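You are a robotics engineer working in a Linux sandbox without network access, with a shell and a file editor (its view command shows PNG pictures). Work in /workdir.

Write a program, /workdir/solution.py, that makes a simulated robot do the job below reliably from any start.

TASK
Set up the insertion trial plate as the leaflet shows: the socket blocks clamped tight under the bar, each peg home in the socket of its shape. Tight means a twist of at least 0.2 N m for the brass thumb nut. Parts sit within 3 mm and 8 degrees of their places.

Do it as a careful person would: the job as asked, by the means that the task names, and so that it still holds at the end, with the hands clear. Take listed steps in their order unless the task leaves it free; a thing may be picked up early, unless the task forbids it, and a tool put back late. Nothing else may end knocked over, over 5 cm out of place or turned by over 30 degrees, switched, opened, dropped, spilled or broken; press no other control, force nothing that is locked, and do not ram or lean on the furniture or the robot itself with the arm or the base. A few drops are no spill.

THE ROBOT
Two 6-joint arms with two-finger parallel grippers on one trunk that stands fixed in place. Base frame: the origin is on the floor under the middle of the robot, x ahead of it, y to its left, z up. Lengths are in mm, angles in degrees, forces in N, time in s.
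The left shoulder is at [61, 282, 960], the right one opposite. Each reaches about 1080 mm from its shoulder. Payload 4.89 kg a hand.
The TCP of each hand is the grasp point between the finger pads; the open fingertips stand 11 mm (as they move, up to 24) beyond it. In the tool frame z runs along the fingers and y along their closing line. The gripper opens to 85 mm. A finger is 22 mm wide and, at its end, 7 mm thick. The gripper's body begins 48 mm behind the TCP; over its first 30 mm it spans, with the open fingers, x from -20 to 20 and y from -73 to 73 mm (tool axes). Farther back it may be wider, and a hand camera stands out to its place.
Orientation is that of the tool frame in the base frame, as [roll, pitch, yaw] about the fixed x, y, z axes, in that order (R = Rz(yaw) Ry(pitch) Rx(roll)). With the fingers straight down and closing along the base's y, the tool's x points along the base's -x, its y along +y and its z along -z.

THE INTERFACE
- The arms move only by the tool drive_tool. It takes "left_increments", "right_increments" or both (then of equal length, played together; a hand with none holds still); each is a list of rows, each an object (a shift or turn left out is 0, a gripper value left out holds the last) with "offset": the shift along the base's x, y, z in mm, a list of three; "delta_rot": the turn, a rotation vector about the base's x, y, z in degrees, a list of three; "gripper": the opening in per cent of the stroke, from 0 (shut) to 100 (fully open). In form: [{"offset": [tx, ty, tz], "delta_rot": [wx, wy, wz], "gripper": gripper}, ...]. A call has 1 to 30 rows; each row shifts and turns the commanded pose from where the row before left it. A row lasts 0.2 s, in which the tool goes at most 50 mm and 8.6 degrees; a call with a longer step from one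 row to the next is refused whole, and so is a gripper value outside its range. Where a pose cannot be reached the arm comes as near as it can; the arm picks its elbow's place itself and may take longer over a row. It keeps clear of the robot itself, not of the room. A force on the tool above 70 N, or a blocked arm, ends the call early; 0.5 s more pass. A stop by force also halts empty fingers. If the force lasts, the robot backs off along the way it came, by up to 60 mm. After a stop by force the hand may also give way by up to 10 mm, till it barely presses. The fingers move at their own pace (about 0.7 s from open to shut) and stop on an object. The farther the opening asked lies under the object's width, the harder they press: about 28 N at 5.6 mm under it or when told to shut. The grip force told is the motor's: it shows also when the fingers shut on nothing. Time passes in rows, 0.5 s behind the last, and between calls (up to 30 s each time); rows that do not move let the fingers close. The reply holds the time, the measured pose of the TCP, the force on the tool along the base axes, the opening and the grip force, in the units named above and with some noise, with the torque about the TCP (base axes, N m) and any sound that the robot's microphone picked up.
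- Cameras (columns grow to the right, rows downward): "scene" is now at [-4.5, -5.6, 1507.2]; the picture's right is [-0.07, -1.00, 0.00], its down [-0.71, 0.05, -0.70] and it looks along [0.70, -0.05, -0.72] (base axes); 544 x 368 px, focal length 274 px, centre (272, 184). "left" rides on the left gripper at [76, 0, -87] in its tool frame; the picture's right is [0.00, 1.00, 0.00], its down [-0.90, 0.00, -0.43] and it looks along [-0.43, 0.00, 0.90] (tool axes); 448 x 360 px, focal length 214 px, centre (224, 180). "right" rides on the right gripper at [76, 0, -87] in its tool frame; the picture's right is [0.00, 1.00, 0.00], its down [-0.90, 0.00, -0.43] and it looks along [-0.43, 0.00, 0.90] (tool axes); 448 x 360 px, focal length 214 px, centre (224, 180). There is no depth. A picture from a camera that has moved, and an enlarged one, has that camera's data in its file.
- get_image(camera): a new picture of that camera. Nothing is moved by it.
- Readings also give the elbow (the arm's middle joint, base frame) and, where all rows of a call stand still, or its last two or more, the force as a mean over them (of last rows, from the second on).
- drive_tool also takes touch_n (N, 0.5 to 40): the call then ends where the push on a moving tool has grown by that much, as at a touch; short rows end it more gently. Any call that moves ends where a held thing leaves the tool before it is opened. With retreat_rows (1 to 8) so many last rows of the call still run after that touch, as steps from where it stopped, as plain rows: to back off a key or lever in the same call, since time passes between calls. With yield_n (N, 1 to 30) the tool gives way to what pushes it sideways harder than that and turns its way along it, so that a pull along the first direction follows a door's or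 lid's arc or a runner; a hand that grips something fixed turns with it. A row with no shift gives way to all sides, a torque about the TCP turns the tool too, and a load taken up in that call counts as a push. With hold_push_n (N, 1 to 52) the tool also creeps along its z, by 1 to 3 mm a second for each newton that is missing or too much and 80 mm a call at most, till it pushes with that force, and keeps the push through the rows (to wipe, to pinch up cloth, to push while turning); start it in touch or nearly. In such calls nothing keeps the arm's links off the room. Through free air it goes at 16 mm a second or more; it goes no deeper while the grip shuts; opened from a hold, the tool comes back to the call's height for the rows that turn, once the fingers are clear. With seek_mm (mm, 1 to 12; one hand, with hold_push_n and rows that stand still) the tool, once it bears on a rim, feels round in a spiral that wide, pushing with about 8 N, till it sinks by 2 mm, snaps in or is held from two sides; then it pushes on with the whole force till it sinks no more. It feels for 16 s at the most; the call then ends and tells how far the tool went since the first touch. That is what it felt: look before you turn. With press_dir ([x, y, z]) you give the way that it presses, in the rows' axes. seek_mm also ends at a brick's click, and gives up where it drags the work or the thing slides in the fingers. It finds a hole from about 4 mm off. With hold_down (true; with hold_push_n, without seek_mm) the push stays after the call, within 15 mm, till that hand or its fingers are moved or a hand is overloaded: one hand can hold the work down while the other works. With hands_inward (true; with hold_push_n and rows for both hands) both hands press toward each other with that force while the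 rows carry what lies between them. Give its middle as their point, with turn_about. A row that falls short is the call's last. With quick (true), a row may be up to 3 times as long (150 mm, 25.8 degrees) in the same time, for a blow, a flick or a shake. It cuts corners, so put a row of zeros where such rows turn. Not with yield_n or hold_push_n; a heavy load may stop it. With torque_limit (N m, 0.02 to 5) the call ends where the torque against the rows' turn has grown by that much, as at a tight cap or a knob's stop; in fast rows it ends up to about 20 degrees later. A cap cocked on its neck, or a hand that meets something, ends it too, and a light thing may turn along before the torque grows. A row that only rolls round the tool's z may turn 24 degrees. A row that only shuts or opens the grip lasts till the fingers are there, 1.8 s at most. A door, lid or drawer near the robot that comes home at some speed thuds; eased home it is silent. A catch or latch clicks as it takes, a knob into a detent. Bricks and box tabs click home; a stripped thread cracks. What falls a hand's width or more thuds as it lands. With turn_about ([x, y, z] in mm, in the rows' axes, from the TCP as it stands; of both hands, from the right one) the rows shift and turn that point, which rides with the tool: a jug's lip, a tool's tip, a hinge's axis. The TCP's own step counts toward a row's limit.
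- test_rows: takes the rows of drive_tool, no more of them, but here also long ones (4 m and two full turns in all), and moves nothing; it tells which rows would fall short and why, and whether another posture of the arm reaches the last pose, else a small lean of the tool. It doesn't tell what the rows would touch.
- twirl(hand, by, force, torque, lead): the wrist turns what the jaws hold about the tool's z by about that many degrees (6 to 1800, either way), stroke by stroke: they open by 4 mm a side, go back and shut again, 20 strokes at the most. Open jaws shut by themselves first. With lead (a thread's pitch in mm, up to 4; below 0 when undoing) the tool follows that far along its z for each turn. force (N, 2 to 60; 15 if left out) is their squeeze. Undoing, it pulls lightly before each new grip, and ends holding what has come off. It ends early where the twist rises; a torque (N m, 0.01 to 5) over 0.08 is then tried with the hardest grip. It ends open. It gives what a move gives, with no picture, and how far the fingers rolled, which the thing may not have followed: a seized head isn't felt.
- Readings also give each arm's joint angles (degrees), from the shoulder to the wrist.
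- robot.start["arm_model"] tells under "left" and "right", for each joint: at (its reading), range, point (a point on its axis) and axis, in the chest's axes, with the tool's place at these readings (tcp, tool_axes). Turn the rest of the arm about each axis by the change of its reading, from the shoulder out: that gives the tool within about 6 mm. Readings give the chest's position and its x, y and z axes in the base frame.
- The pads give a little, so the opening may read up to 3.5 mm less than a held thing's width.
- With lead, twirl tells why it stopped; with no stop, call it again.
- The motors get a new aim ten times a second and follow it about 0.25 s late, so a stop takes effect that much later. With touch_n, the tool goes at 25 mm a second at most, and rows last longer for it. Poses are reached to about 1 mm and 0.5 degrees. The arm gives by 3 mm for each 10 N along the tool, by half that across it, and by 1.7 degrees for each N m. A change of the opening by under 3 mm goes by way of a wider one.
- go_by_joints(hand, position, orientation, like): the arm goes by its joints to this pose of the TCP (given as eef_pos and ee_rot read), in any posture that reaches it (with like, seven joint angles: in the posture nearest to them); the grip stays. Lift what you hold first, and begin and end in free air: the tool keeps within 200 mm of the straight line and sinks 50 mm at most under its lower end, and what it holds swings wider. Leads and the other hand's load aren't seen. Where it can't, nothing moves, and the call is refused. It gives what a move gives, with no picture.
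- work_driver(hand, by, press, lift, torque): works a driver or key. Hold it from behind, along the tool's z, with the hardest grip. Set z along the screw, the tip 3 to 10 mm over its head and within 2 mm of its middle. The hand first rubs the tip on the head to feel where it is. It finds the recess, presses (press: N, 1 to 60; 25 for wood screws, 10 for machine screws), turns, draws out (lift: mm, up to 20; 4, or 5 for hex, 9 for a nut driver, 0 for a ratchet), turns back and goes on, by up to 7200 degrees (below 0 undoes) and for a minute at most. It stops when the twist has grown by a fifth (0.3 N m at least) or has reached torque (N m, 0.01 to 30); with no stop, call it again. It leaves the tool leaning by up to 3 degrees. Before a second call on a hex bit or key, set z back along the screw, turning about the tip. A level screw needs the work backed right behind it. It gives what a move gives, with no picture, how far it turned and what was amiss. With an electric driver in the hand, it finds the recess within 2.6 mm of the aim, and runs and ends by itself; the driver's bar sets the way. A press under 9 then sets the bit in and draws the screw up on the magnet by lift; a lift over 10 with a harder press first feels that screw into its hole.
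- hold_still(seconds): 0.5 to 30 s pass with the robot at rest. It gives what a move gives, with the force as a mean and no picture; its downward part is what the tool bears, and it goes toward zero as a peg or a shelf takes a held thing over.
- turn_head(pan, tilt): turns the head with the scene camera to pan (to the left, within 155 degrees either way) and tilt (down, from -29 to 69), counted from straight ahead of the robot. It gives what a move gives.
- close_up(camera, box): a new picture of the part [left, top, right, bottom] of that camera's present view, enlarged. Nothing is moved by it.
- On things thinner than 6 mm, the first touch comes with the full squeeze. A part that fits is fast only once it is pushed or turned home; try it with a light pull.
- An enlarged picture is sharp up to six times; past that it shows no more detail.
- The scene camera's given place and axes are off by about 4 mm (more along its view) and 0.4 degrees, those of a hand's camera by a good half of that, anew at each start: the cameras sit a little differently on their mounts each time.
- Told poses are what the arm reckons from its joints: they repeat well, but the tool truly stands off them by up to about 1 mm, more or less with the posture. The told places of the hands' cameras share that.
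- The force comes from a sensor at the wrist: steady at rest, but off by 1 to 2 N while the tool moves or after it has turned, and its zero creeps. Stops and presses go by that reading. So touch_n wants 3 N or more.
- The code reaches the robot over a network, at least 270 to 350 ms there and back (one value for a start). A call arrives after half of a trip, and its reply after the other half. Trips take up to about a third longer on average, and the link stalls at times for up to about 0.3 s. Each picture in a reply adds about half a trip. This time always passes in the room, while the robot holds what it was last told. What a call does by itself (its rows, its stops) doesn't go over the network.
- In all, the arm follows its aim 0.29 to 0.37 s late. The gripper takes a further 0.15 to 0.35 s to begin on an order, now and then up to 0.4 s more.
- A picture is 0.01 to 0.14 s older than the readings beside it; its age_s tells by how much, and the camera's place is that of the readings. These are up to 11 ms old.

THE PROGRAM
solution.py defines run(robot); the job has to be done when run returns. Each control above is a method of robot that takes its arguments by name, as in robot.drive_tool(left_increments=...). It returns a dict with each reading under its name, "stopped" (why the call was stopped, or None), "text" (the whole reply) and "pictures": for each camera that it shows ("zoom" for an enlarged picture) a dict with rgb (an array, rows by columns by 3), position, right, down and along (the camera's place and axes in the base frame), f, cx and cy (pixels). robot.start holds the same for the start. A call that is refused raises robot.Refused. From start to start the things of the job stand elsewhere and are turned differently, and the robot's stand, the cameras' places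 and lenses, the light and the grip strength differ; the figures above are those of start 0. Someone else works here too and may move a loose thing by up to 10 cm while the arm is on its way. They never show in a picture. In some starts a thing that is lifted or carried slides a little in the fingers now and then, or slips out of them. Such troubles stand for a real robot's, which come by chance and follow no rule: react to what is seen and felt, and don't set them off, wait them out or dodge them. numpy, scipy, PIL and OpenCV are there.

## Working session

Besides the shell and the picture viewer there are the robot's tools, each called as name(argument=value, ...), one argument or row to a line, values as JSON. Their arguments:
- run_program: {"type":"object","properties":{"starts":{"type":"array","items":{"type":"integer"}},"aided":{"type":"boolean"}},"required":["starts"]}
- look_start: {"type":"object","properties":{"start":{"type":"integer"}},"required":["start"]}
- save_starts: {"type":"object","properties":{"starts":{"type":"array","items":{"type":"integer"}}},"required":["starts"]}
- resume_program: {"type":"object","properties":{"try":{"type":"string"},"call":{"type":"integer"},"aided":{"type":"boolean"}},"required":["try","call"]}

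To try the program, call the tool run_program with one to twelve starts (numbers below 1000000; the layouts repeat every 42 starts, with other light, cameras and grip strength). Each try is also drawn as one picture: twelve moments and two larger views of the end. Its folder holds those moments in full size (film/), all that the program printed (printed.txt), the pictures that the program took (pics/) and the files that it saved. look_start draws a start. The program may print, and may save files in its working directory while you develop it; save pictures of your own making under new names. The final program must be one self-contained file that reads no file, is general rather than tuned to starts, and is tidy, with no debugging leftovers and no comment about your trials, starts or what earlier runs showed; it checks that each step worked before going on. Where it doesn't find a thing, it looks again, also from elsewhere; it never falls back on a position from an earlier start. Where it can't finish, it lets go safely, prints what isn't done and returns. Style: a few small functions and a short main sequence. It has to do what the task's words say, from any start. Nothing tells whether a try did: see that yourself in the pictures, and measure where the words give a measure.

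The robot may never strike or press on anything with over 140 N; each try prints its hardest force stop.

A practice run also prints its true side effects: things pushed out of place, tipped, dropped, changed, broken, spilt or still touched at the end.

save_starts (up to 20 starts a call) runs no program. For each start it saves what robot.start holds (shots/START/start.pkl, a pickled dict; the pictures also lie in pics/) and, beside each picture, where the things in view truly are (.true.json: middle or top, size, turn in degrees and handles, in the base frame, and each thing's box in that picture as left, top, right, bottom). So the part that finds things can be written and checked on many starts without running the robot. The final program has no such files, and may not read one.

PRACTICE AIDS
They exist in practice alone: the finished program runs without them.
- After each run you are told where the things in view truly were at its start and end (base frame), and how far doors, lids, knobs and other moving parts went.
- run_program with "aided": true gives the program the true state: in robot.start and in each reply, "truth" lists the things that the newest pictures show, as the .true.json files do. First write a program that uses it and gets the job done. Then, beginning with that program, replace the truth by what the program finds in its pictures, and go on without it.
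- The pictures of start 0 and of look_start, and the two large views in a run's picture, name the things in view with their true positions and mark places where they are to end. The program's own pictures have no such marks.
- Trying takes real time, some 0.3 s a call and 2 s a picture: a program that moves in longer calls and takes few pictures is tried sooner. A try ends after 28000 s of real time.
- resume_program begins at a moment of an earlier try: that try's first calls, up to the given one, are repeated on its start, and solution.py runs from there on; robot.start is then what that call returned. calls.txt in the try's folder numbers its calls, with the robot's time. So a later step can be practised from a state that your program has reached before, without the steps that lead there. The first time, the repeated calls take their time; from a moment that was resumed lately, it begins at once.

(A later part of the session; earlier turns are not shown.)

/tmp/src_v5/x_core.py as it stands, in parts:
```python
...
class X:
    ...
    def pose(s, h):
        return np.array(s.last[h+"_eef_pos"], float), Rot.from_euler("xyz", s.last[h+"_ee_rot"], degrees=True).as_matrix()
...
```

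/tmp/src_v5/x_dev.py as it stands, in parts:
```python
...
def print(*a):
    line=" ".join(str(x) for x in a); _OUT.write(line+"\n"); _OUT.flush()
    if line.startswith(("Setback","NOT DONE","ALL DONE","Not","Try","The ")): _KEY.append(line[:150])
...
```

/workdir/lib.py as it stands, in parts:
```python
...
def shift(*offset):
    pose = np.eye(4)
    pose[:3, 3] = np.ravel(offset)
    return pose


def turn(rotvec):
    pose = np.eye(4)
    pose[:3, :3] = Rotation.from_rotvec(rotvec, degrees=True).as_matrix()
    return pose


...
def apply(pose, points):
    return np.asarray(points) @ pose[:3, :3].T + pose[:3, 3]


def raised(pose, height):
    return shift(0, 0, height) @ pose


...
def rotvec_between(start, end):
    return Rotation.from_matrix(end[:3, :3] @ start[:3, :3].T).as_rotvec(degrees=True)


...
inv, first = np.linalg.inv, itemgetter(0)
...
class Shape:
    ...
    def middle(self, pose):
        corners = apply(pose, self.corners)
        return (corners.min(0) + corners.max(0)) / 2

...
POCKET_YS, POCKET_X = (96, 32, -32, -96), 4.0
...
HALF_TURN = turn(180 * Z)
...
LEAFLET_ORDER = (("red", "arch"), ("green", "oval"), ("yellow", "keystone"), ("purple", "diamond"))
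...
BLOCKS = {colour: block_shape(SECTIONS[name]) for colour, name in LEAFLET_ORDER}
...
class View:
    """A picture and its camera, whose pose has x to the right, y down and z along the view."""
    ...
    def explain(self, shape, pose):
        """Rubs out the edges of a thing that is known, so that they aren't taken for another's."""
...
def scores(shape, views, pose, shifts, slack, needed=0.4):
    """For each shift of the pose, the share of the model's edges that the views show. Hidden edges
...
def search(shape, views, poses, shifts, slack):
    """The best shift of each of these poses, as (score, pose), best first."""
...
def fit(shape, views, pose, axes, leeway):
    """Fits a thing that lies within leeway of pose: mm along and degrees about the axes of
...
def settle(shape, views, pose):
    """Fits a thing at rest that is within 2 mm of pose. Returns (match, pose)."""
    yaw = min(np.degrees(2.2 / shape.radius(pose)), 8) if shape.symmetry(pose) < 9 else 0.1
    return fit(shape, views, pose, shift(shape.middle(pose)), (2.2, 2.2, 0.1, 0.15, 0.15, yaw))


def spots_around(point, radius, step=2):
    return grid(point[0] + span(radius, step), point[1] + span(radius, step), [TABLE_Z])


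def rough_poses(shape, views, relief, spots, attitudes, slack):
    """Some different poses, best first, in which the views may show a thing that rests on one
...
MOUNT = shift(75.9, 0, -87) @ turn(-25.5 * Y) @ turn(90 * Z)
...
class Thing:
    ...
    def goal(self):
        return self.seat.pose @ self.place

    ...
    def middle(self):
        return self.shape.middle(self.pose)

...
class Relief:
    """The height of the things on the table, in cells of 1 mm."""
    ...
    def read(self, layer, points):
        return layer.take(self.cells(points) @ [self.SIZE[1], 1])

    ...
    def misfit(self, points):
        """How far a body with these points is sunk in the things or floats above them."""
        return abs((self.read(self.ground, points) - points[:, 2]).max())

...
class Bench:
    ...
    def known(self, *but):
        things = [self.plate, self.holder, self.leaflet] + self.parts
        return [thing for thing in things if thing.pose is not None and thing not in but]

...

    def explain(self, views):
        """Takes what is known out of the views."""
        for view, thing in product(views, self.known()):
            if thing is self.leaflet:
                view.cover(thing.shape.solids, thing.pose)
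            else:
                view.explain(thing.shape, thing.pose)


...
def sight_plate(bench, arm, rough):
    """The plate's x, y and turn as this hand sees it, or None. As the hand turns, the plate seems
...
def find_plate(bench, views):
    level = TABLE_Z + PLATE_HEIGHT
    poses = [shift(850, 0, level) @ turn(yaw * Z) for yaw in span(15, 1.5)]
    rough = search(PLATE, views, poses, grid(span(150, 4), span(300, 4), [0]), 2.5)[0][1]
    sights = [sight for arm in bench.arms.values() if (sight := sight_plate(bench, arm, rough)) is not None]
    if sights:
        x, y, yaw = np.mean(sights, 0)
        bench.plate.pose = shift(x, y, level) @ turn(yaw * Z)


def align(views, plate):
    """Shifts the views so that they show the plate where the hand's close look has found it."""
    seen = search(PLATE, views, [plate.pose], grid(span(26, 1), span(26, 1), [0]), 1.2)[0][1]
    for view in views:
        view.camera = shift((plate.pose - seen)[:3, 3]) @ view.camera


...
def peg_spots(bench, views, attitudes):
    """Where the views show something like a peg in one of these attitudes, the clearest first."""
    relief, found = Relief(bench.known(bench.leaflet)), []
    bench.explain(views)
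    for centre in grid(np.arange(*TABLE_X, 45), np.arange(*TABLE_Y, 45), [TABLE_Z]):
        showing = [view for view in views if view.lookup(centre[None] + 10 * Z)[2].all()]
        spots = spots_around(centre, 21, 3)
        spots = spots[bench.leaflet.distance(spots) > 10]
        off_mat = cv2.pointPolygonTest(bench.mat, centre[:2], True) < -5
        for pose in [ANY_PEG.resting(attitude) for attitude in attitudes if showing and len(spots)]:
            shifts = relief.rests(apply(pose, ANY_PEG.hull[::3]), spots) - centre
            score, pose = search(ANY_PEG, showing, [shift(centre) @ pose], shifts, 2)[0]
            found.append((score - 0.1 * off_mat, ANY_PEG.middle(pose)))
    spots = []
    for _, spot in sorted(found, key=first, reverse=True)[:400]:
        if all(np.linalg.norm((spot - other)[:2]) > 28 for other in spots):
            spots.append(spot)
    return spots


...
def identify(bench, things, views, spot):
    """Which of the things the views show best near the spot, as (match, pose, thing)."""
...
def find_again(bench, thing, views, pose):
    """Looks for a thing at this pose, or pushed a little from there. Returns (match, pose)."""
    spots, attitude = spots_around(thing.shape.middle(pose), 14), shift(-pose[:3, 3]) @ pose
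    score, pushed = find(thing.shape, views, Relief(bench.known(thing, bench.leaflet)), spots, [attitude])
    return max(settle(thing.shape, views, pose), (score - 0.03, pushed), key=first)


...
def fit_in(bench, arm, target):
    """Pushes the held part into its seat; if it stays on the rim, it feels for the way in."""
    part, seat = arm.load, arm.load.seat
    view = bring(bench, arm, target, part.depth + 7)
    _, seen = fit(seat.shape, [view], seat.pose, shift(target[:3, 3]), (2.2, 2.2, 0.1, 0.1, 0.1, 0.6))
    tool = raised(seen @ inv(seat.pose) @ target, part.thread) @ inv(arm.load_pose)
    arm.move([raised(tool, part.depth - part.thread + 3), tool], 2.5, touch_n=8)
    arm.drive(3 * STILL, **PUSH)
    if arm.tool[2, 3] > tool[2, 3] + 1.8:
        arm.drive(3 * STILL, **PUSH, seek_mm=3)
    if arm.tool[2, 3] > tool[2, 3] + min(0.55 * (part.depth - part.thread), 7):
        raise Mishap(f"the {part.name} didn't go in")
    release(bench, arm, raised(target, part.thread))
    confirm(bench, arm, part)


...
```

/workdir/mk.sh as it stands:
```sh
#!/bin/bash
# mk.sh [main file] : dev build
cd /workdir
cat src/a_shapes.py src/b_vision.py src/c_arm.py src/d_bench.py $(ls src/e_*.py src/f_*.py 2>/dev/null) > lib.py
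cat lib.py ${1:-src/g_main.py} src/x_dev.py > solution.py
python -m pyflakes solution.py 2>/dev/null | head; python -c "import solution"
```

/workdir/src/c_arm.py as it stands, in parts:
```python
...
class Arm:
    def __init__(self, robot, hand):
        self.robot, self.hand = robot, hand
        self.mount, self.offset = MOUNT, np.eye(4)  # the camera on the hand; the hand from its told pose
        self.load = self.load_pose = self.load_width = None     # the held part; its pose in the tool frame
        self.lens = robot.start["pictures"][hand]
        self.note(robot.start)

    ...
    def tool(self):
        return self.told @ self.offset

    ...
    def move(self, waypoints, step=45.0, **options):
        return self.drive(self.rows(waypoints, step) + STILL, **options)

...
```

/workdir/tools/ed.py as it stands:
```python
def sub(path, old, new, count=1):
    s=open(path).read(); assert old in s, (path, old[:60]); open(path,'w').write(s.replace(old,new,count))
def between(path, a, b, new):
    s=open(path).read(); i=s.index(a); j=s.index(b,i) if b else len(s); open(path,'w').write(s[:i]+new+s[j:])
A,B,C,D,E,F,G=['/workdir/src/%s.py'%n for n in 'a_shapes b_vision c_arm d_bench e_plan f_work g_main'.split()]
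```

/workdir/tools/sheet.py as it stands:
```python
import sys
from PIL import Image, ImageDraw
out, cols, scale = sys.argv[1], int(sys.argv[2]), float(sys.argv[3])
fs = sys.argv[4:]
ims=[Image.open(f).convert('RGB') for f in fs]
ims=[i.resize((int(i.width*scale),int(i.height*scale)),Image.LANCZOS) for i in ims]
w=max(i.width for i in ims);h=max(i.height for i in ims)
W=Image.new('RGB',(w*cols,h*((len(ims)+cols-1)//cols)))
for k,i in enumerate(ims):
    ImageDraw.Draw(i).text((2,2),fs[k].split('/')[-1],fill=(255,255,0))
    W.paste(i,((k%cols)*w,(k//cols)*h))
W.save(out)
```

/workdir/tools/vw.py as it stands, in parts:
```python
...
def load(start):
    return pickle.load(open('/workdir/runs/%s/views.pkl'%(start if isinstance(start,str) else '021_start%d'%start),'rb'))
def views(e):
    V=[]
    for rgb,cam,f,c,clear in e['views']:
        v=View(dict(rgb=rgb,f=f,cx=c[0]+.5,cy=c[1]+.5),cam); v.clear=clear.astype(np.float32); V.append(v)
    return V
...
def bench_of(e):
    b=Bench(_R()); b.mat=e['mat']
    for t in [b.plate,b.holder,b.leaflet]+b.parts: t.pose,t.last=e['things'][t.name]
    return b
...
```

View /tmp/s.png

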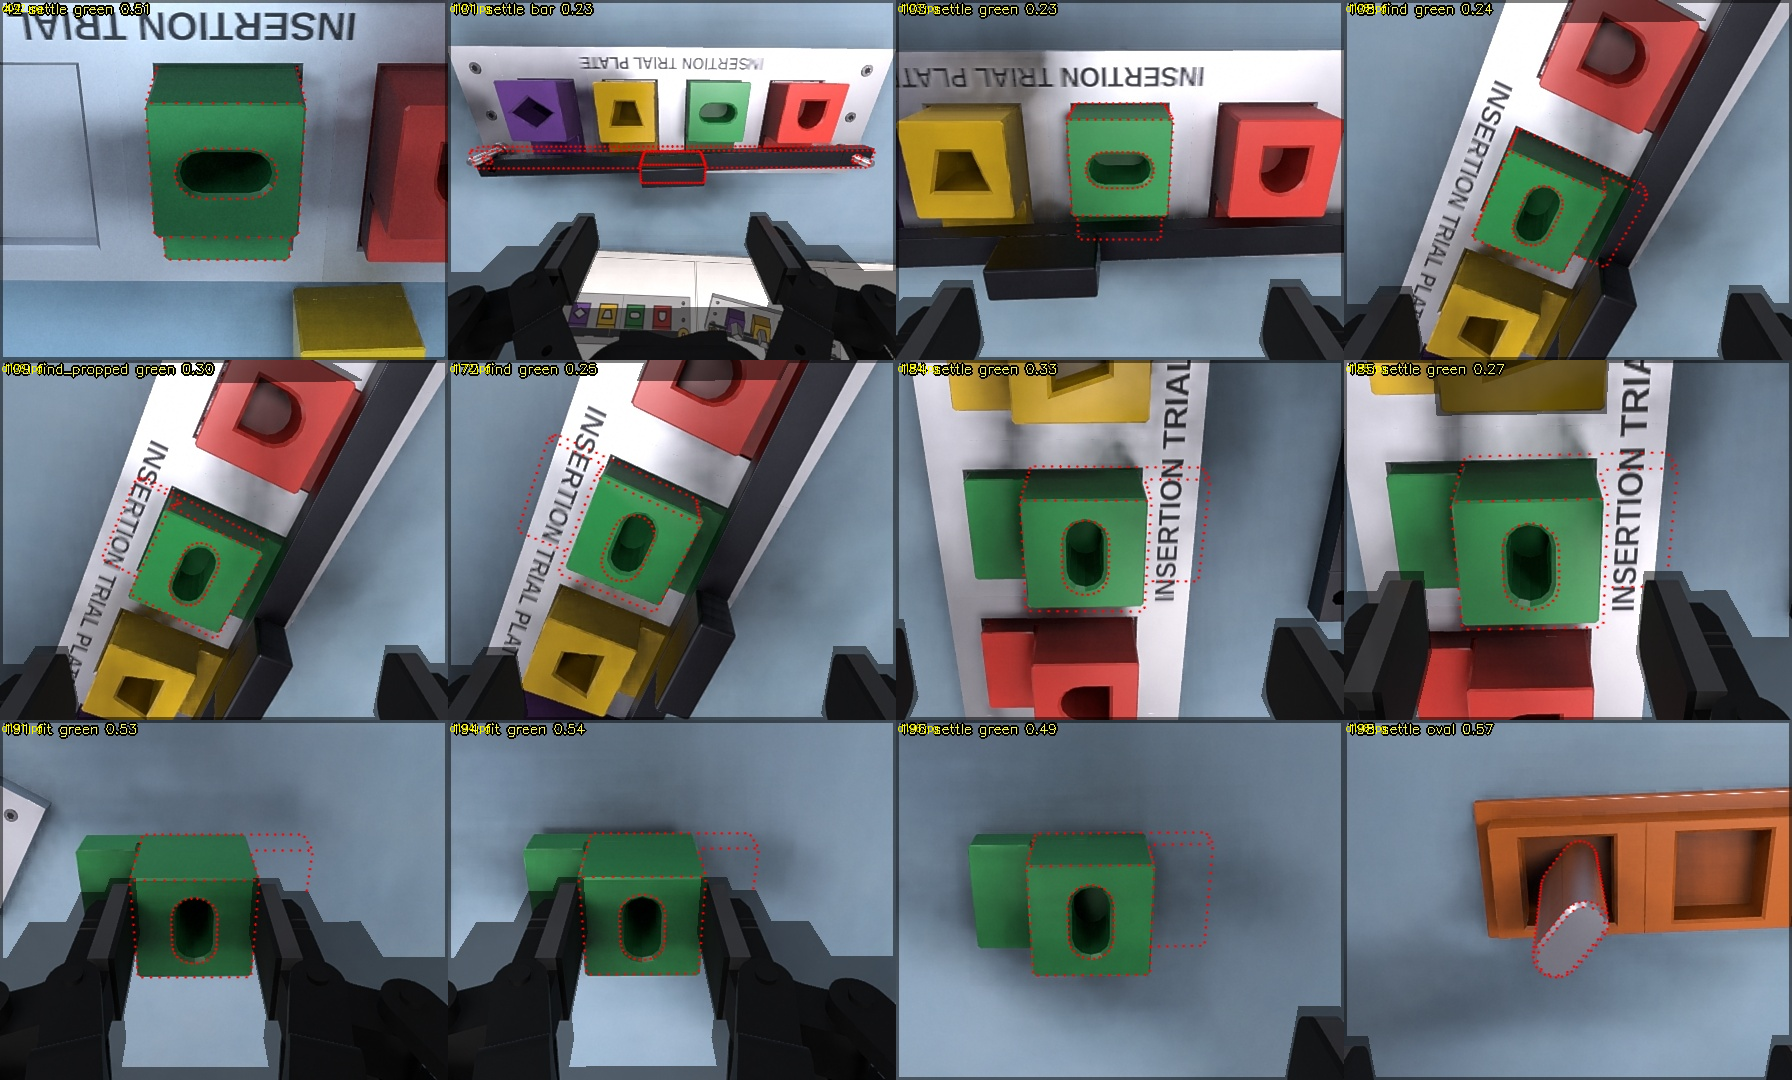

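```bash
cd /workdir/runs/028_start126 && sed -n 211,238p dev.txt | cut -c1-200; echo; cd ../028_start128; n=$(grep -n "red block didn" dev.txt | cut -d: -f1); sed -n $((n-16)),${n}p dev.txt | cut -c1-250
```

```text
 PLAN bar right lean [-7.91  1.33  0.  ] w14 c0.0 to [ 863.74 -100.12  760.  ] True
 PLAN bar right lean [-7.91  1.33  0.  ] w14 c0.0 to [ 863.74 -100.12  760.  ] True
  #175 t500 drive_tool {} [ 429.3  589.8 1020.8] F [-0.9  0.6  0.4] o 85.1
  #176 t505 drive_tool {} [ 700.6 -120.   844.5] F [-4.2 -3.2  2.7] o 85.1
   [61] find bar 0.62 [ 699.68 -122.89  740.05] [-0.02  0.04 80.58] 
   [62] settle bar 0.62 [ 699.68 -122.88  740.01] [-0.02  0.04 80.58] d [ 0.11 -0.08  0.  ] [-0.03  0.01  0.12]
  #178 t509 drive_tool {} [ 700.5 -120.3  844.4] F [-4.5 -3.7  3.1] o 24.4
  #179 t511 drive_tool {'touch_n': 7} [ 699.4 -121.3  819.4] F [-0.5  0.3  0.2] o 24.4
   [63] settle bar 0.61 [ 699.45 -123.14  740.02] [-0.03  0.05 80.53] d [-0.23 -0.26  0.01] [-0.    0.   -0.06]
  #181 t515 drive_tool {'touch_n': 7} [ 700.6 -121.   787.5] F [ 0.5 -0.2  0.3] o 24.4
  #182 t517 drive_tool {} [ 700.6 -121.   787.6] F [ 0.6 -0.3  0.6] o 15.2
FIT_IN bar
  #183 t520 drive_tool {} [863.5 -98.1 879. ] F [-0.3 -0.6 -2.1] o 14.7
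   [64] fit bar 0.43 [ 863.01 -100.46  831.75] [-0.36  0.16 89.65] d [-0.06 -0.32  0.  ] [-0.33  0.03 -0.17]
   [65] fit bar 0.44 [863.02 -99.63 828.77] [-0.74  0.4  89.68] d [-0.05  0.51 -2.98] [-0.72 -0.06 -0.14]
  #185 t532 drive_tool {'touch_n': 7} [863.7 -98.6 841.2] F [ 0.5  0.6 -1.3] o 14.7
   [66] fit bar 0.40 [ 863.51 -100.48  793.8 ] [-0.02 -0.04 90.22] d [ 0.04 -0.28  0.01] [-0.15  0.05  0.05]
   [67] fit bar 0.42 [863.48 -99.53 790.3 ] [-0.72  0.47 90.25] d [ 0.01  0.67 -3.48] [-0.92 -0.06  0.08]
   [68] fit plate 0.33 [ 839.77 -100.63  751.99] [-0.   -0.    0.24] d [ 3.03 -0.54 -0.01] [-0.   -0.    0.31]
  #187 t543 drive_tool {'touch_n': 8} [867.1 -98.1 833.2] F [-1.2 -0.3 -2.5] o 14.7 STOP: stopped in row 8 (right hand): the force on the tool changed by as much as was asked; the commanded pose now l
  #188 t545 drive_tool {'hold_push_n': 10, 'press_dir': [0, 0, -1]} [867.  -96.7 822.9] F [-1.4  3.9  3.4] o 15.2
  #189 t553 drive_tool {'hold_push_n': 10, 'press_dir': [0, 0, -1], 'seek_mm': 3} [868.9 -99.7 807.2] F [0.6 0.3 0.2] o 14.7 STOP: stopped in row 6 (right hand): it sank and bears again, or is held fr
      ["right joints allow a turn about the tool's z of: [250.0, -90.0]", 'the right tool went since the first touch: [1.9, -2.9, -15.4]', 'stopped in row 6 (right hand): it sank and bears again, or i
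  #190 t554 drive_tool {} [868.8 -99.8 807.2] F [ 0.3  0.3 -0.3] o 24.4
  #191 t556 drive_tool {} [868.6 -99.8 856.8] F [ 0.3 -0.4 -0.6] o 24.4
  #192 t558 drive_tool {} [868.6 -99.8 856.7] F [ 0.2 -0.5 -0.8] o 85.1
   [69] settle bar 0.03 [866.13 -99.66 760.  ] [-0.01  0.01 89.97] d [ 2.4   0.46 -0.  ] [-0.01 -0.    0.03]
Setback: the bar isn't where it should be

  #114 t349 drive_tool {'touch_n': 7} [659.4 425.3 806.3] F [0.3 0.3 0.4] o 50.5
   [28] settle red 0.57 [659.46 425.02 739.87] [  0.02   0.06 -38.72] d [-0.15 -0.48 -0.02] [-0.01  0.    0.04]
  #116 t353 drive_tool {'touch_n': 7} [659.6 425.6 775.2] F [-0.2  0.   0.1] o 50.5
  #117 t355 drive_tool {} [659.7 425.5 775.4] F [ 0.1  0.1 -0.3] o 39.9
FIT_IN red block
  #118 t359 drive_tool {} [828.3 195.1 866.9] F [-1.3  0.1 -1.9] o 39.9
   [29] fit red 0.21 [826.35 195.23 831.06] [ -0.99   1.12 -89.91] d [-1.82  0.32  0.02] [ 0.01  1.4  -0.09]
   [30] fit red 0.45 [827.54 194.86 826.77] [ -2.55   2.69 -89.78] d [-0.63 -0.04 -4.27] [0.   3.39 0.03]
  #120 t364 drive_tool {'touch_n': 7} [828.8 196.9 799.3] F [-0.3  0.1 -1.1] o 39.9
   [31] fit red 0.48 [830.3  196.72 759.37] [ -0.13   0.34 -90.32] d [-0.11  0.01  0.  ] [0.05 0.15 0.  ]
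   [32] fit red 0.49 [830.13 196.72 759.72] [ -0.08   0.24 -90.29] d [-0.29  0.01  0.35] [0.01 0.06 0.04]
   [33] fit plate 0.34 [835.85 100.74 751.96] [ 0.01  0.   -0.22] d [-0.4   0.84 -0.04] [ 0.01  0.   -0.16]
  #122 t367 drive_tool {'touch_n': 8} [827.4 196.5 788.7] F [-0.2 -0.2  2.9] o 39.9
  #123 t370 drive_tool {'hold_push_n': 10, 'press_dir': [0, 0, -1]} [827.5 196.5 788.7] F [-1.8  0.1  9.8] o 39.9
  #124 t375 drive_tool {'hold_push_n': 10, 'press_dir': [0, 0, -1], 'seek_mm': 3} [826.8 196.4 789.3] F [ 1.7 -0.3 -2.4] o 39.9 STOP: stopped in row 6 (left hand): it sank and bears again, or is held from two sides; the commanded pose is now the meas
      ["left joints allow a turn about the tool's z of: [180.0, -160.0]", 'the left tool went since the first touch: [-0.8, -0.1, 0.5]', 'stopped in row 6 (left hand): it sank and bears again, or is held from two sides; the commanded pose is now the 
Setback: the red block didn't go in
```

```bash
cd /workdir && cat > tools/seat.py <<'E'
import re,sys,glob,numpy as np
num=lambda s:[float(x) for x in re.findall(r'-?\d+\.?\d*(?:e-?\d+)?',s)]
rows=[]
for d in sorted(sum([glob.glob('runs/%s_start*'%r) for r in sys.argv[1:]],[])):
    L=open(d+'/dev.txt').read().split('\n')
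    for i,l in enumerate(L):
        if l.startswith('FIT_IN'):
            name=l[7:]; seg=[]
            for m in L[i+1:i+30]:
                seg.append(m)
                if m.startswith(('FITTED','Setback')): break
            fits=[m for m in seg if '] fit ' in m]
            if len(fits)<5: continue
            f=fits[4]; dd=num(f.split(' d ')[1]); sc=float(re.search(r'fit \w+ (-?[\d.]+)',f).group(1))
            seek=[m for m in seg if 'went since' in m]; went=num(seek[0].split('first touch:')[1].split(']')[0]) if seek else None
            rows.append((d[5:],name,f.split(']')[0].strip(' ['),sc,dd[:2],dd[5],went,seg[-1][:40]))
for kind in ('block','bar','nut','peg'):
    R=[r for r in rows if kind in r[1]]; D=np.array([r[4] for r in R])
    print(kind,len(R),'mean',D.mean(0).round(2),'sd',D.std(0).round(2),'seeks',sum(r[6] is not None for r in R))
    for r in R:
        if r[6] is not None or np.abs(r[4]).max()>1.5: print('   ',*r)
E
python tools/seat.py 022 028 | grep -v "028_start126 oval" | cut -c1-170; python tools/sheet.py /tmp/s.png 3 1 runs/028_start126/d06[679].jpg runs/028_start126/d068.jpg
```

```text
block 99 mean [0.01 0.36] sd [0.41 0.64] seeks 21
    022_start136 purple block 59 0.33 [0.79, -0.05] -0.01 [-0.8, 0.2, 0.0] FITTED purple block [ 0.11 -0.23  0.01]
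    022_start44 red block 32 0.36 [-0.13, -0.54] -0.08 [1.1, 0.2, -1.4] FITTED red block [-0.25  0.02  0.01]
    022_start44 green block 103 0.3 [0.72, 0.15] -0.12 [-0.1, 0.0, -2.7] FITTED green block [ 1.05 -0.07  0.01]
    022_start47 red block 32 0.34 [0.09, 0.19] -0.04 [0.1, 0.1, -2.8] FITTED red block [0.04 0.43 0.01]
    022_start52 red block 32 0.33 [0.54, -0.54] 0.08 [-0.3, 0.2, -4.1] FITTED red block [ 0.05 -0.04  0.01]
    022_start58 red block 32 0.34 [-0.21, -0.57] -0.05 [-0.5, 0.5, -2.8] FITTED red block [ 0.18  0.12 -0.01]
    022_start59 green block 41 0.3 [0.14, 0.81] -0.07 [0.7, 0.0, -2.0] FITTED green block [0.21 0.05 0.  ]
    028_start126 green block 190 0.18 [-0.34, -0.59] -0.15 [0.4, -2.1, 0.4] Setback: the green block didn't go in
    028_start126 green block 246 0.26 [-0.01, -0.19] 0.04 [-0.9, 0.8, 0.3] FITTED green block [2.6  0.06 0.01]
    028_start128 red block 33 0.34 [-0.4, 0.84] -0.16 [-0.8, -0.1, 0.5] Setback: the red block didn't go in
    028_start128 red block 83 0.33 [-0.24, 1.09] -0.14 [-0.8, 0.1, -1.7] FITTED red block [-0.82  0.53  0.  ]
    028_start129 red block 32 0.31 [0.19, 0.4] 0.01 [-0.1, 0.0, -1.3] FITTED red block [-0.55 -0.25  0.  ]
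    028_start129 yellow block 50 0.29 [0.12, 0.46] -0.02 [-0.4, -0.2, -3.0] FITTED yellow block [-0.67 -0.47  0.  ]
    028_start129 purple block 59 0.37 [-0.17, 0.33] 0.06 [-0.5, 0.1, -2.0] FITTED purple block [-0.37 -0.44  0.01]
    028_start132 red block 32 0.34 [-0.32, -0.43] -0.17 [-0.6, -0.3, -3.9] FITTED red block [-0.38 -0.99  0.01]
    028_start134 green block 41 0.23 [-0.66, 1.0] -0.04 [-1.1, -0.5, -3.9] FITTED green block [-0.79  0.86 -0.  ]
    028_start137 red block 32 0.34 [0.41, 0.26] -0.06 [-0.1, 0.1, -1.6] FITTED red block [-0.24 -0.45  0.01]
    028_start137 yellow block 50 0.26 [1.4, -0.3] -0.13 [-1.1, 0.7, -4.3] FITTED yellow block [-0.    0.12 -0.  ]
    028_start138 red block 32 0.34 [-0.26, -0.64] -0.07 [0.8, 0.2, -1.6] FITTED red block [-0.18 -0.04 -0.  ]
    028_start138 yellow block 50 0.3 [-0.13, 0.75] -0.12 [-0.9, 0.0, -4.0] FITTED yellow block [-0.43  0.13  0.02]
    028_start140 yellow block 51 0.16 [0.3, 2.01] -0.15 [-0.4, -0.3, -4.5] FITTED yellow block [-0.24  0.52 -0.01]
bar 25 mean [ 0.36 -0.06] sd [0.82 0.6 ] seeks 9
    022_start44 bar 130 0.33 [-0.09, 1.1] 0.01 [-2.2, 0.3, 0.0] FITTED bar [ 0.25  0.41 -0.04]
    022_start47 bar 68 0.37 [0.94, 0.38] 0.28 [-1.7, 1.6, -2.8] FITTED bar [ 0.43  0.4  -0.04]
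    022_start58 bar 110 0.34 [0.01, -0.17] -0.03 [-1.5, 0.7, 0.1] FITTED bar [-0.62  0.28 -0.03]
    028_start126 bar 68 0.33 [3.03, -0.54] 0.31 [1.9, -2.9, -15.4] Setback: the bar isn't where it should b
    028_start126 bar 255 0.26 [2.7, -0.46] 0.13 [-4.9, 2.3, -12.3] FITTED bar [ 0.25  0.86 -0.01]
    028_start132 bar 68 0.31 [0.47, -1.28] -0.02 [-1.3, 1.0, -0.2] FITTED bar [-0.22  0.73 -0.01]
    028_start137 bar 68 0.36 [0.02, -0.4] 0.0 [-1.1, 1.9, -0.2] FITTED bar [-0.75  0.13 -0.04]
    028_start140 bar 69 0.31 [0.16, -0.28] 0.07 [-0.4, 0.5, -0.7] FITTED bar [-0.24  0.21 -0.04]
    028_start145 bar 68 0.3 [0.55, -1.79] 0.04 [0.0, 1.3, -25.4] FITTED bar [ 0.75  0.01 -0.02]
nut 48 mean [-0.01  0.17] sd [0.76 0.44] seeks 2
    022_start139 right nut 86 0.2 [0.96, -0.56] 0.04 [-1.3, -0.2, -7.7] FITTED right nut [-0.85 -0.57  5.9 ]
    022_start44 right nut 178 0.16 [1.69, 0.24] -0.38 None FITTED right nut [ 0.27 -0.08  5.9 ]
    022_start47 left nut 77 0.11 [1.67, -0.99] 0.25 None FITTED left nut [-0.5  -1.21  5.9 ]
    022_start52 right nut 95 0.27 [-0.35, -0.26] 0.35 [-0.9, -0.5, -7.5] FITTED right nut [ 0.02 -0.62  5.89]
    028_start133 left nut 77 0.04 [3.1, 0.09] 0.32 None FITTED left nut [0.22 0.24 5.9 ]
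    028_start140 right nut 96 0.1 [-1.83, 0.45] 0.01 None FITTED right nut [-0.34  0.49  5.91]
peg 100 mean [0.14 0.1 ] sd [0.74 0.8 ] seeks 11
    022_start138 oval peg 144 0.49 [1.53, 0.47] -0.13 None FITTED oval peg [ 1.43  0.74 -0.01]
    022_start44 oval peg 202 0.52 [-0.59, 0.72] 0.16 [-0.6, -2.0, -0.8] FITTED oval peg [-0.36  0.45  0.01]
    022_start44 keystone peg 211 0.49 [0.45, -0.5] 0.04 [-2.1, 0.3, 0.2] FITTED keystone peg [ 0.57 -0.23 -0.01]
    022_start44 diamond peg 220 0.4 [1.83, -0.65] -0.05 None FITTED diamond peg [ 1.72 -0.66  0.01]
    028_start128 oval peg 157 0.54 [0.38, -2.33] -0.2 None FITTED oval peg [ 0.32 -2.56  0.  ]
    028_start128 diamond peg 183 0.45 [-0.0, -2.29] 0.25 None FITTED diamond peg [-0.12 -2.41  0.  ]
    028_start132 arch peg 97 0.5 [0.09, 2.5] -0.11 None FITTED arch peg [0.67 2.47 0.01]
    028_start132 oval peg 106 0.54 [0.38, 2.37] 0.04 None FITTED oval peg [0.14 2.3  0.  ]
    028_start132 keystone peg 115 0.5 [0.18, 2.61] 0.05 None FITTED keystone peg [0.13 2.22 0.01]
    028_start132 diamond peg 124 0.37 [1.04, 1.6] 0.16 None FITTED diamond peg [0.77 1.01 0.  ]
    028_start133 keystone peg 115 0.51 [1.64, -0.76] -0.03 None FITTED keystone peg [ 1.75 -0.68  0.  ]
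    028_start140 arch peg 107 0.49 [0.24, 0.39] -0.11 [-1.7, -0.3, -0.1] FITTED arch peg [0.06 0.24 0.  ]
    028_start46 arch peg 170 0.54 [0.46, 0.27] -0.12 [1.9, -1.5, -0.9] FITTED arch peg [ 0.08 -0.06  0.01]
```

View /tmp/s.png

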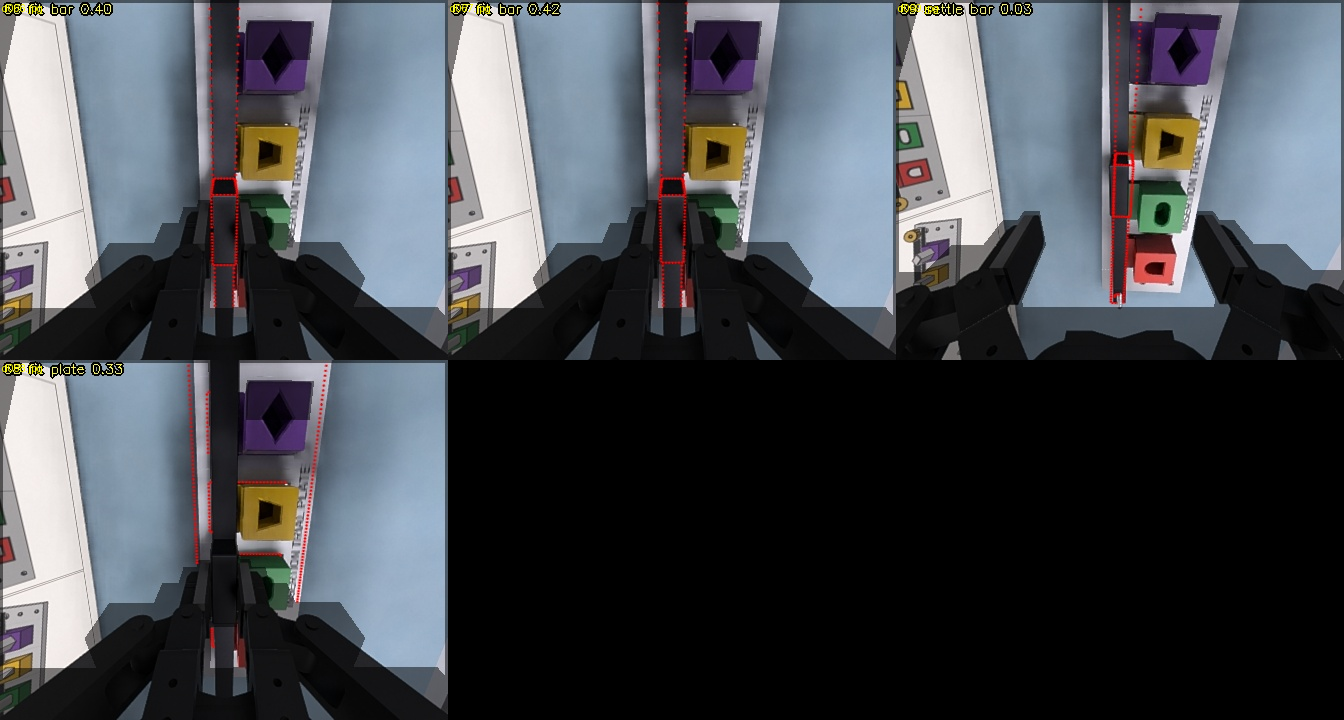

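```bash
cd /workdir && cat > tools/seat2.py <<'E'
import re,sys,glob,numpy as np
np.set_printoptions(precision=2,suppress=True)
num=lambda s:[float(x) for x in re.findall(r'-?\d+\.?\d*(?:e[-+]?\d+)?',s)]
rows=[]
for d in sorted(sum([glob.glob('runs/%s_start*'%r) for r in sys.argv[1:]],[])):
    L=open(d+'/dev.txt').read().split('\n')
    S={l.split()[1]:np.array(num(l)[:3]) for l in L if l.startswith('OFFSET')}
    mean=(S['left']+S['right'])/2; print(d[5:],(S['left']-S['right']),end=' | ')
    hand=None
    for i,l in enumerate(L):
        if l.startswith(' PLAN') and 'lean' in l: hand=l.split(' lean')[0].split()[-1]
        if l.startswith('FIT_IN'):
            name=l[7:]; seg=[]
            for m in L[i+1:i+30]:
                seg.append(m)
                if m.startswith(('FITTED','Setback')): break
            fits=[m for m in seg if '] fit ' in m]
            if len(fits)<5 or not seg[-1].startswith('FITTED') or d.endswith('126'): continue
            dd=num(fits[4].split(' d ')[1])[:2]
            rows.append((name,*dd,*num(seg[-1].split('[')[1])[:2],*(S[hand]-mean)[:2]))
print()
for kind in ('block','bar','nut','peg'):
    R=np.array([r[1:] for r in rows if kind in r[0]]); d,f,h=R[:,:2],R[:,2:4],R[:,4:]
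    rms=lambda a:np.sqrt((a**2).mean(0))
    print(kind,'fitted',rms(f),'mean',f.mean(0),'f-d',rms(f-d),'f-h',rms(f-h),'f-(h+d)/2',rms(f-(h+d)/2))
    for k in (0,1): print('    coef d,h,1',np.linalg.lstsq(np.column_stack([d[:,k],h[:,k],0*h[:,k]+1]),f[:,k],None)[0])
E
python tools/seat2.py 022 028
```

```text
022_start136 [ 0.92 -0.31 -0.06] | 022_start138 [ 0.18 -0.86 -0.05] | 022_start139 [ 0.84  0.99 -0.07] | 022_start44 [-0.59  0.36  0.  ] | 022_start46 [-0.21  0.5   0.12] | 022_start47 [0.24 2.03 0.05] | 022_start51 [-0.66  1.01  0.07] | 022_start52 [ 0.62 -0.35  0.06] | 022_start57 [-0.14  1.04  0.04] | 022_start58 [0.31 0.09 0.  ] | 022_start59 [ 0.55 -0.05  0.01] | 022_start60 [0.01 0.63 0.1 ] | 028_start126 [-0.12  0.37 -0.07] | 028_start127 [ 0.62 -0.6   0.05] | 028_start128 [-0.12  1.6  -0.2 ] | 028_start129 [-0.14 -0.72  0.06] | 028_start132 [ 0.25 -1.99 -0.29] | 028_start133 [-0.29  0.03 -0.02] | 028_start134 [-0.96 -0.15  0.  ] | 028_start137 [ 0.41 -0.81 -0.2 ] | 028_start138 [ 0.21 -0.86 -0.01] | 028_start140 [-0.29 -0.79 -0.08] | 028_start145 [ 1.22 -0.16  0.  ] | 028_start46 [-0.29  0.49  0.16] | 
block fitted [0.55 0.51] mean [-0.25  0.15] f-d [0.52 0.55] f-h [0.54 0.37] f-(h+d)/2 [0.5  0.32]
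    coef d,h,1 [ 0.42  0.47 -0.28]
    coef d,h,1 [0.25 0.65 0.08]
bar fitted [0.54 0.43] mean [0.07 0.14] f-d [0.41 0.74] f-h [0.53 0.6 ] f-(h+d)/2 [0.45 0.63]
    coef d,h,1 [ 1.15 -0.5  -0.09]
    coef d,h,1 [ 0.04 -0.02  0.14]
nut fitted [0.42 0.53] mean [-0.09  0.09] f-d [0.8  0.31] f-h [0.34 0.35] f-(h+d)/2 [0.47 0.26]
    coef d,h,1 [ 0.06  0.91 -0.09]
    coef d,h,1 [ 0.68  0.43 -0.04]
peg fitted [0.69 0.82] mean [0.37 0.03] f-d [0.29 0.36] f-h [0.71 0.66] f-(h+d)/2 [0.43 0.44]
    coef d,h,1 [ 0.87 -0.08  0.15]
    coef d,h,1 [ 0.94  0.01 -0.05]
```

```bash
cd /workdir && cat tools/vw.py; cat > /tmp/t.py <<'E'
import sys,pickle; sys.path[:0]=['/workdir','/workdir/tools']
from lib import *
np.set_printoptions(precision=2,suppress=True,linewidth=200)
def mk(v):
    rgb,cam,f,c,clear=v; V=View(dict(rgb=rgb,f=f,cx=c[0]+.5,cy=c[1]+.5),cam); V.clear=clear.astype(np.float32); return V
for s in (126,128,132,140,46):
    R=pickle.load(open('runs/028_start%d/views.pkl'%s,'rb')); plate=R[-1]['things']['plate'][0]
    goals=[plate@shift(POCKET_X-11,y,-6)@turn(-90*Z) for y in POCKET_YS]
    out=[]
    for k,r in enumerate(R[:2]):
        for v in r['views']:
            V=mk(v); out+=[settle(BLOCKS[c],[V],g)[0] for (c,_),g in list(zip(LEAFLET_ORDER,goals))[2*k:2*k+2]]
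    print(s,'empty',np.array(out))
    if s==126:
        for r in R:
            for (c,_),g in zip(LEAFLET_ORDER,goals):
                if r['n']>100 and r['n']<240 and np.linalg.norm((r['point']-g[:3,3])[:2])<25: print('  seated',r['n'],c,np.array([settle(BLOCKS[c],[mk(v)],g)[0] for v in r['views']]))
E
OMP_NUM_THREADS=1 timeout 500 python /tmp/t.py
```

```text
from d import *
def load(start):
    return pickle.load(open('/workdir/runs/%s/views.pkl'%(start if isinstance(start,str) else '021_start%d'%start),'rb'))
def views(e):
    V=[]
    for rgb,cam,f,c,clear in e['views']:
        v=View(dict(rgb=rgb,f=f,cx=c[0]+.5,cy=c[1]+.5),cam); v.clear=clear.astype(np.float32); V.append(v)
    return V
class _R:
    start={'pictures':{h:None for h in HANDS},**{h+k:v for h in HANDS for k,v in dict(_eef_pos=[500,0,1000],_ee_rot=[180,0,180],_opening=85,_force=[0,0,0]).items()}}
def bench_of(e):
    b=Bench(_R()); b.mat=e['mat']
    for t in [b.plate,b.holder,b.leaflet]+b.parts: t.pose,t.last=e['things'][t.name]
    return b
def thing(b,name): return [t for t in [b.holder]+b.parts if t.name==name][0]
def truth(e,key): 
    T=[(t['centre'],t['yaw'],t['tilt']) for t in e['truth'] if key in t['name']]
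    return T[:2] if key=='nut' else T[:1]
126 empty [0.24 0.12 0.27 0.16 0.06 0.28 0.28 0.07 0.27 0.27 0.1  0.26]
  seated 105 red [0.4  0.37 0.38]
  seated 105 yellow [0.42 0.35 0.38]
  seated 105 red [0.36 0.41 0.38]
  seated 107 green [0.43 0.4  0.4 ]
  seated 109 yellow [0.43 0.45 0.44]
  seated 111 purple [0.52 0.51 0.54]
  seated 115 green [0.52 0.54 0.51]
  seated 119 green [0.51 0.5  0.5 ]
  seated 119 green [0.55 0.51 0.48]
  seated 121 green [0.55 0.52 0.5 ]
  seated 123 green [0.53 0.5  0.49]
  seated 161 red [0.38 0.38 0.37]
  seated 161 yellow [0.38 0.37 0.39]
  seated 161 red [0.37 0.42 0.42]
  seated 163 green [0.42 0.41 0.41]
  seated 165 yellow [0.44 0.43 0.44]
  seated 167 purple [0.52 0.51 0.55]
  seated 171 green [0.53 0.52 0.51]
  seated 232 red [0.49 0.5  0.48]
  seated 232 yellow [0.46 0.45 0.47]
  seated 232 red [0.49 0.49 0.53]
  seated 234 yellow [0.53 0.53 0.54]
  seated 236 purple [0.58 0.57 0.61]
128 empty [0.29 0.1  0.23 0.22 0.04 0.29 0.26 0.07 0.24 0.25 0.08 0.22]
132 empty [0.26 0.1  0.28 0.21 0.09 0.3  0.24 0.1  0.18 0.21 0.1  0.35]
140 empty [0.26 0.06 0.24 0.25 0.07 0.3  0.28 0.08 0.23 0.26 0.09 0.2 ]
46 empty [0.18 0.08 0.13 0.08 0.15 0.35 0.32 0.12 0.24 0.28 0.13 0.34]
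```

```bash
cd /workdir && cat > /tmp/e.py <<'E'
import sys; sys.path.insert(0,'/workdir/tools')
from ed import *
between(D,"    def explain(self, views):","            if thing is self.leaflet:",'''    def explain(self, views, sought):
        """Takes what is known out of the views; but the plate stays for a block, whose outline may be a pocket's."""
        for view, thing in product(views, self.known(self.plate) if sought in self.blocks else self.known()):
''')
sub(D,'''    relief, found = Relief(bench.known(bench.leaflet)), []
    bench.explain(views)
''','''    relief, found = Relief(bench.known(bench.leaflet)), []
    bench.explain(views, bench.pegs[0])
''')
sub(D,'''    bench.explain(views)
    relief, found''','''    bench.explain(views, things[0])
    relief, found''')
sub(D,"        bench.explain(views)\n","        bench.explain(views, thing)\n")
sub(D,'''    spots, attitude = spots_around(thing.shape.middle(pose), 14), shift(-pose[:3, 3]) @ pose
''','''    reach = 26 if thing in bench.blocks else 14     # a block's tongue may be on another side of its tower
    spots, attitude = spots_around(thing.shape.middle(pose), reach), shift(-pose[:3, 3]) @ pose
''')
between(D,"    sights = [sight for arm in","\n\ndef align",'''    sights = {arm: sight for arm in bench.arms.values() if (sight := sight_plate(bench, arm, rough)) is not None}
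    if sights:
        x, y, yaw = np.mean(list(sights.values()), 0)
        bench.plate.pose = shift(x, y, level) @ turn(yaw * Z)
        for arm, sight in sights.items():   # from now on both hands see it at the same place
            arm.base = shift(x - sight[0], y - sight[1], 0) @ arm.base
''')
sub(C,'''        self.mount, self.offset = MOUNT, np.eye(4)  # the camera on the hand; the hand from its told pose
''','''        self.mount = MOUNT                      # the camera on the hand
        self.base = self.offset = np.eye(4)     # how the hand stands off its told pose, in base and in tool axes
''')
sub(C,"        return self.told @ self.offset","        return self.base @ self.told @ self.offset")
between(F,"    _, seen = fit(seat.shape","    arm.move([raised(tool, part.depth",'''    if seat in bench.blocks:    # which have some play in their pockets
        _, seen = fit(seat.shape, [view], seat.pose, shift(target[:3, 3]), (2.2, 2.2, 0.1, 0.1, 0.1, 0.6))
        target = seen @ inv(seat.pose) @ target
    tool = raised(target, part.thread) @ inv(arm.load_pose)
''')
E
python /tmp/e.py && ./mk.sh && cat > /tmp/t.py <<'E'
import sys,pickle,time; sys.path[:0]=['/workdir','/workdir/tools']
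from vw import *
np.set_printoptions(precision=2,suppress=True,linewidth=200)
R=load('028_start126')
for e in R:
    if not 100<e['n']<240: continue
    b=bench_of(e)
    for blk in b.blocks:
        if blk.pose is None and np.linalg.norm((e['point']-blk.goal[:3,3])[:2])<25:
            t=time.time(); s,p,_=identify(b,[blk],views(e),e['point']); blk.pose=p; h=blk.home; blk.pose=None
            V=views(e)[1:2]; b.explain(V,blk); s2,p2=find_again(b,blk,V,blk.goal); blk.pose=p2; h2=blk.home; blk.pose=None
            t1=time.time(); s3,p3=find_again(b,blk,views(e)[1:2],raised(blk.goal,5.5)@HALF_TURN); t1=time.time()-t1; blk.pose=p3
            print(e['n'],blk.name,"identify %.2f"%s,h,"again %.2f"%s2,h2,"from reversed %.2f"%s3,blk.home,"%.1fs"%t1); blk.pose=None
E
OMP_NUM_THREADS=1 timeout 560 python /tmp/t.py
```

```text
(no output)
```

```bash
cd /workdir && cat tools/d.py | head -20; time OMP_NUM_THREADS=1 timeout 200 python -u /tmp/t.py; echo rc $?
```

```text
import sys,pickle,glob,time
sys.path.insert(0,'/workdir')
import numpy as np, cv2
from lib import *
np.set_printoptions(precision=2,suppress=True,linewidth=160)
def logs(pat='runs/00[89]_start*'):
    for d in sorted(glob.glob('/workdir/'+pat)):
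        yield d.split('start')[-1], pickle.load(open(d+'/log.pkl','rb'))
def draw(view,items,img=None,k=1):
    im=view.rgb.astype(np.uint8).copy() if img is None else img
    if img is None and k!=1: im=cv2.resize(im,None,fx=k,fy=k,interpolation=cv2.INTER_CUBIC)
    for shape,pose,*c in items:
        p,n=visible_edges(shape,pose,view)
        for q in (view.project(p)+.5)*k-.5:
            if abs(q).max()<5000: cv2.circle(im,(int(q[0]*16),int(q[1]*16)),10,c[0] if c else (255,0,0),-1,cv2.LINE_AA,4)
    return im
def label(im,t):
    im=np.ascontiguousarray(im); cv2.putText(im,t,(3,13),0,.45,(0,0,0),3); cv2.putText(im,t,(3,13),0,.45,(255,255,0),1); return im
def sheet(ims,cols,out,scale=1):
    h=max(i.shape[0] for i in ims);w=max(i.shape[1] for i in ims)
105 red block identify 0.39 True again 0.37 True from reversed 0.35 False 0.9s
105 yellow block identify 0.40 True again 0.35 True from reversed 0.32 True 1.3s
105 red block identify 0.42 True again 0.41 True from reversed 0.38 True 1.6s
rc 124
real	3m20.017s
user	3m15.440s
sys	0m4.488s
```

```bash
cd /workdir && sed -i 's/s,p,_=identify(b,\[blk\],views(e),e\[.point.\])/s,p,_=identify(b,[blk],views(e),e["point"]) if e["n"] in (107,171) else (0,blk.goal,0)/; s/100<e/106<e/' /tmp/t.py && OMP_NUM_THREADS=1 timeout 400 python -u /tmp/t.py; echo rc $?
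```

```text
107 green block identify 0.44 True again 0.40 True from reversed 0.39 False 1.4s
109 yellow block identify 0.00 True again 0.45 True from reversed 0.41 True 1.6s
111 purple block identify 0.00 True again 0.51 True from reversed 0.48 True 1.6s
115 green block identify 0.00 True again 0.54 True from reversed 0.41 False 1.3s
119 green block identify 0.00 True again 0.51 True from reversed 0.43 False 1.2s
119 green block identify 0.00 True again 0.47 True from reversed 0.41 False 1.5s
121 green block identify 0.00 True again 0.53 True from reversed 0.38 False 1.6s
123 green block identify 0.00 True again 0.48 True from reversed 0.34 False 1.2s
161 red block identify 0.00 True again 0.38 True from reversed 0.36 False 1.0s
161 yellow block identify 0.00 True again 0.37 True from reversed 0.34 True 1.2s
161 red block identify 0.00 True again 0.42 True from reversed 0.38 True 1.1s
163 green block identify 0.00 True again 0.41 True from reversed 0.38 False 1.3s
165 yellow block identify 0.00 True again 0.43 True from reversed 0.40 True 1.2s
167 purple block identify 0.00 True again 0.51 True from reversed 0.48 True 1.3s
171 green block identify 0.38 False again 0.51 True from reversed 0.39 False 1.7s
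232 red block identify 0.00 True again 0.50 True from reversed 0.46 True 1.5s
232 yellow block identify 0.00 True again 0.45 True from reversed 0.42 True 1.2s
232 red block identify 0.00 True again 0.49 True from reversed 0.46 True 1.6s
234 yellow block identify 0.00 True again 0.53 True from reversed 0.50 True 1.6s
236 purple block identify 0.00 True again 0.57 True from reversed 0.53 True 1.6s
rc 0
```

```bash
cd /workdir && cat > /tmp/t2.py <<'E'
import sys,pickle,time; sys.path[:0]=['/workdir','/workdir/tools']
from vw import *
R=load('028_start126')
for e in R:
    if e['n'] not in (115,171): continue
    b=bench_of(e); blk=b.blocks[1]; V=views(e); b.explain(V,blk); rel=Relief(b.known(b.leaflet))
    print(e['n'],e['point'],[t.name for t in b.known()],blk.goal[:3,3],settle(blk.shape,V,blk.goal)[0])
    print(' true rough',scores(blk.shape,V,blk.goal,np.zeros((1,3)),1.2), rel.misfit(apply(blk.goal,blk.shape.hull)))
    for p in rough_poses(blk.shape,V,rel,spots_around(e['point'],29),[np.eye(4)],1.2)[:5]:
        print('  ',p[:3,3],rotvec_between(np.eye(4),p),scores(blk.shape,V,p,np.zeros((1,3)),1.2),"%.2f"%settle(blk.shape,V,p)[0])
E
OMP_NUM_THREADS=1 timeout 400 python -u /tmp/t2.py
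```

```text
115 [847.03 -69.71 752.  ] ['plate', 'peg holder', 'leaflet', 'red block', 'yellow block', 'purple block', 'bar', 'left nut', 'right nut', 'arch peg', 'oval peg', 'keystone peg', 'diamond peg'] [829.78 -68.08 746.  ] 0.5743908126163086
 true rough [0.88] 53.84552001953125
   [830.01 -68.24 751.5 ] [ 0.    0.   87.22] [0.66] 0.32
   [814.07 -66.76 752.  ] [ -0.    -0.   -94.98] [0.59] 0.12
   [827.03 -68.71 751.5 ] [0. 0. 0.] [0.56] 0.19
   [826.81 -68.71 751.5 ] [  -0.     -0.   -178.85] [0.51] 0.19
   [829.7  -69.05 752.  ] [  0.     0.   103.99] [0.55] 0.14
171 [847.03 -69.71 752.  ] ['plate', 'peg holder', 'leaflet', 'red block', 'yellow block', 'purple block', 'bar', 'left nut', 'right nut', 'arch peg', 'oval peg', 'keystone peg', 'diamond peg'] [829.78 -68.08 746.  ] 0.5669404207456198
 true rough [0.87] 53.8125
   [830.01 -68.24 751.5 ] [ 0.    0.   87.22] [0.66] 0.32
   [814.07 -66.76 752.  ] [ -0.    -0.   -94.98] [0.58] 0.14
   [826.83 -68.71 751.5 ] [ 0.    0.   -1.05] [0.54] 0.19
   [829.45 -68.72 751.5 ] [  0.    0.  177.8] [0.53] 0.17
   [829.7  -69.05 752.  ] [  0.     0.   103.99] [0.52] 0.14
```

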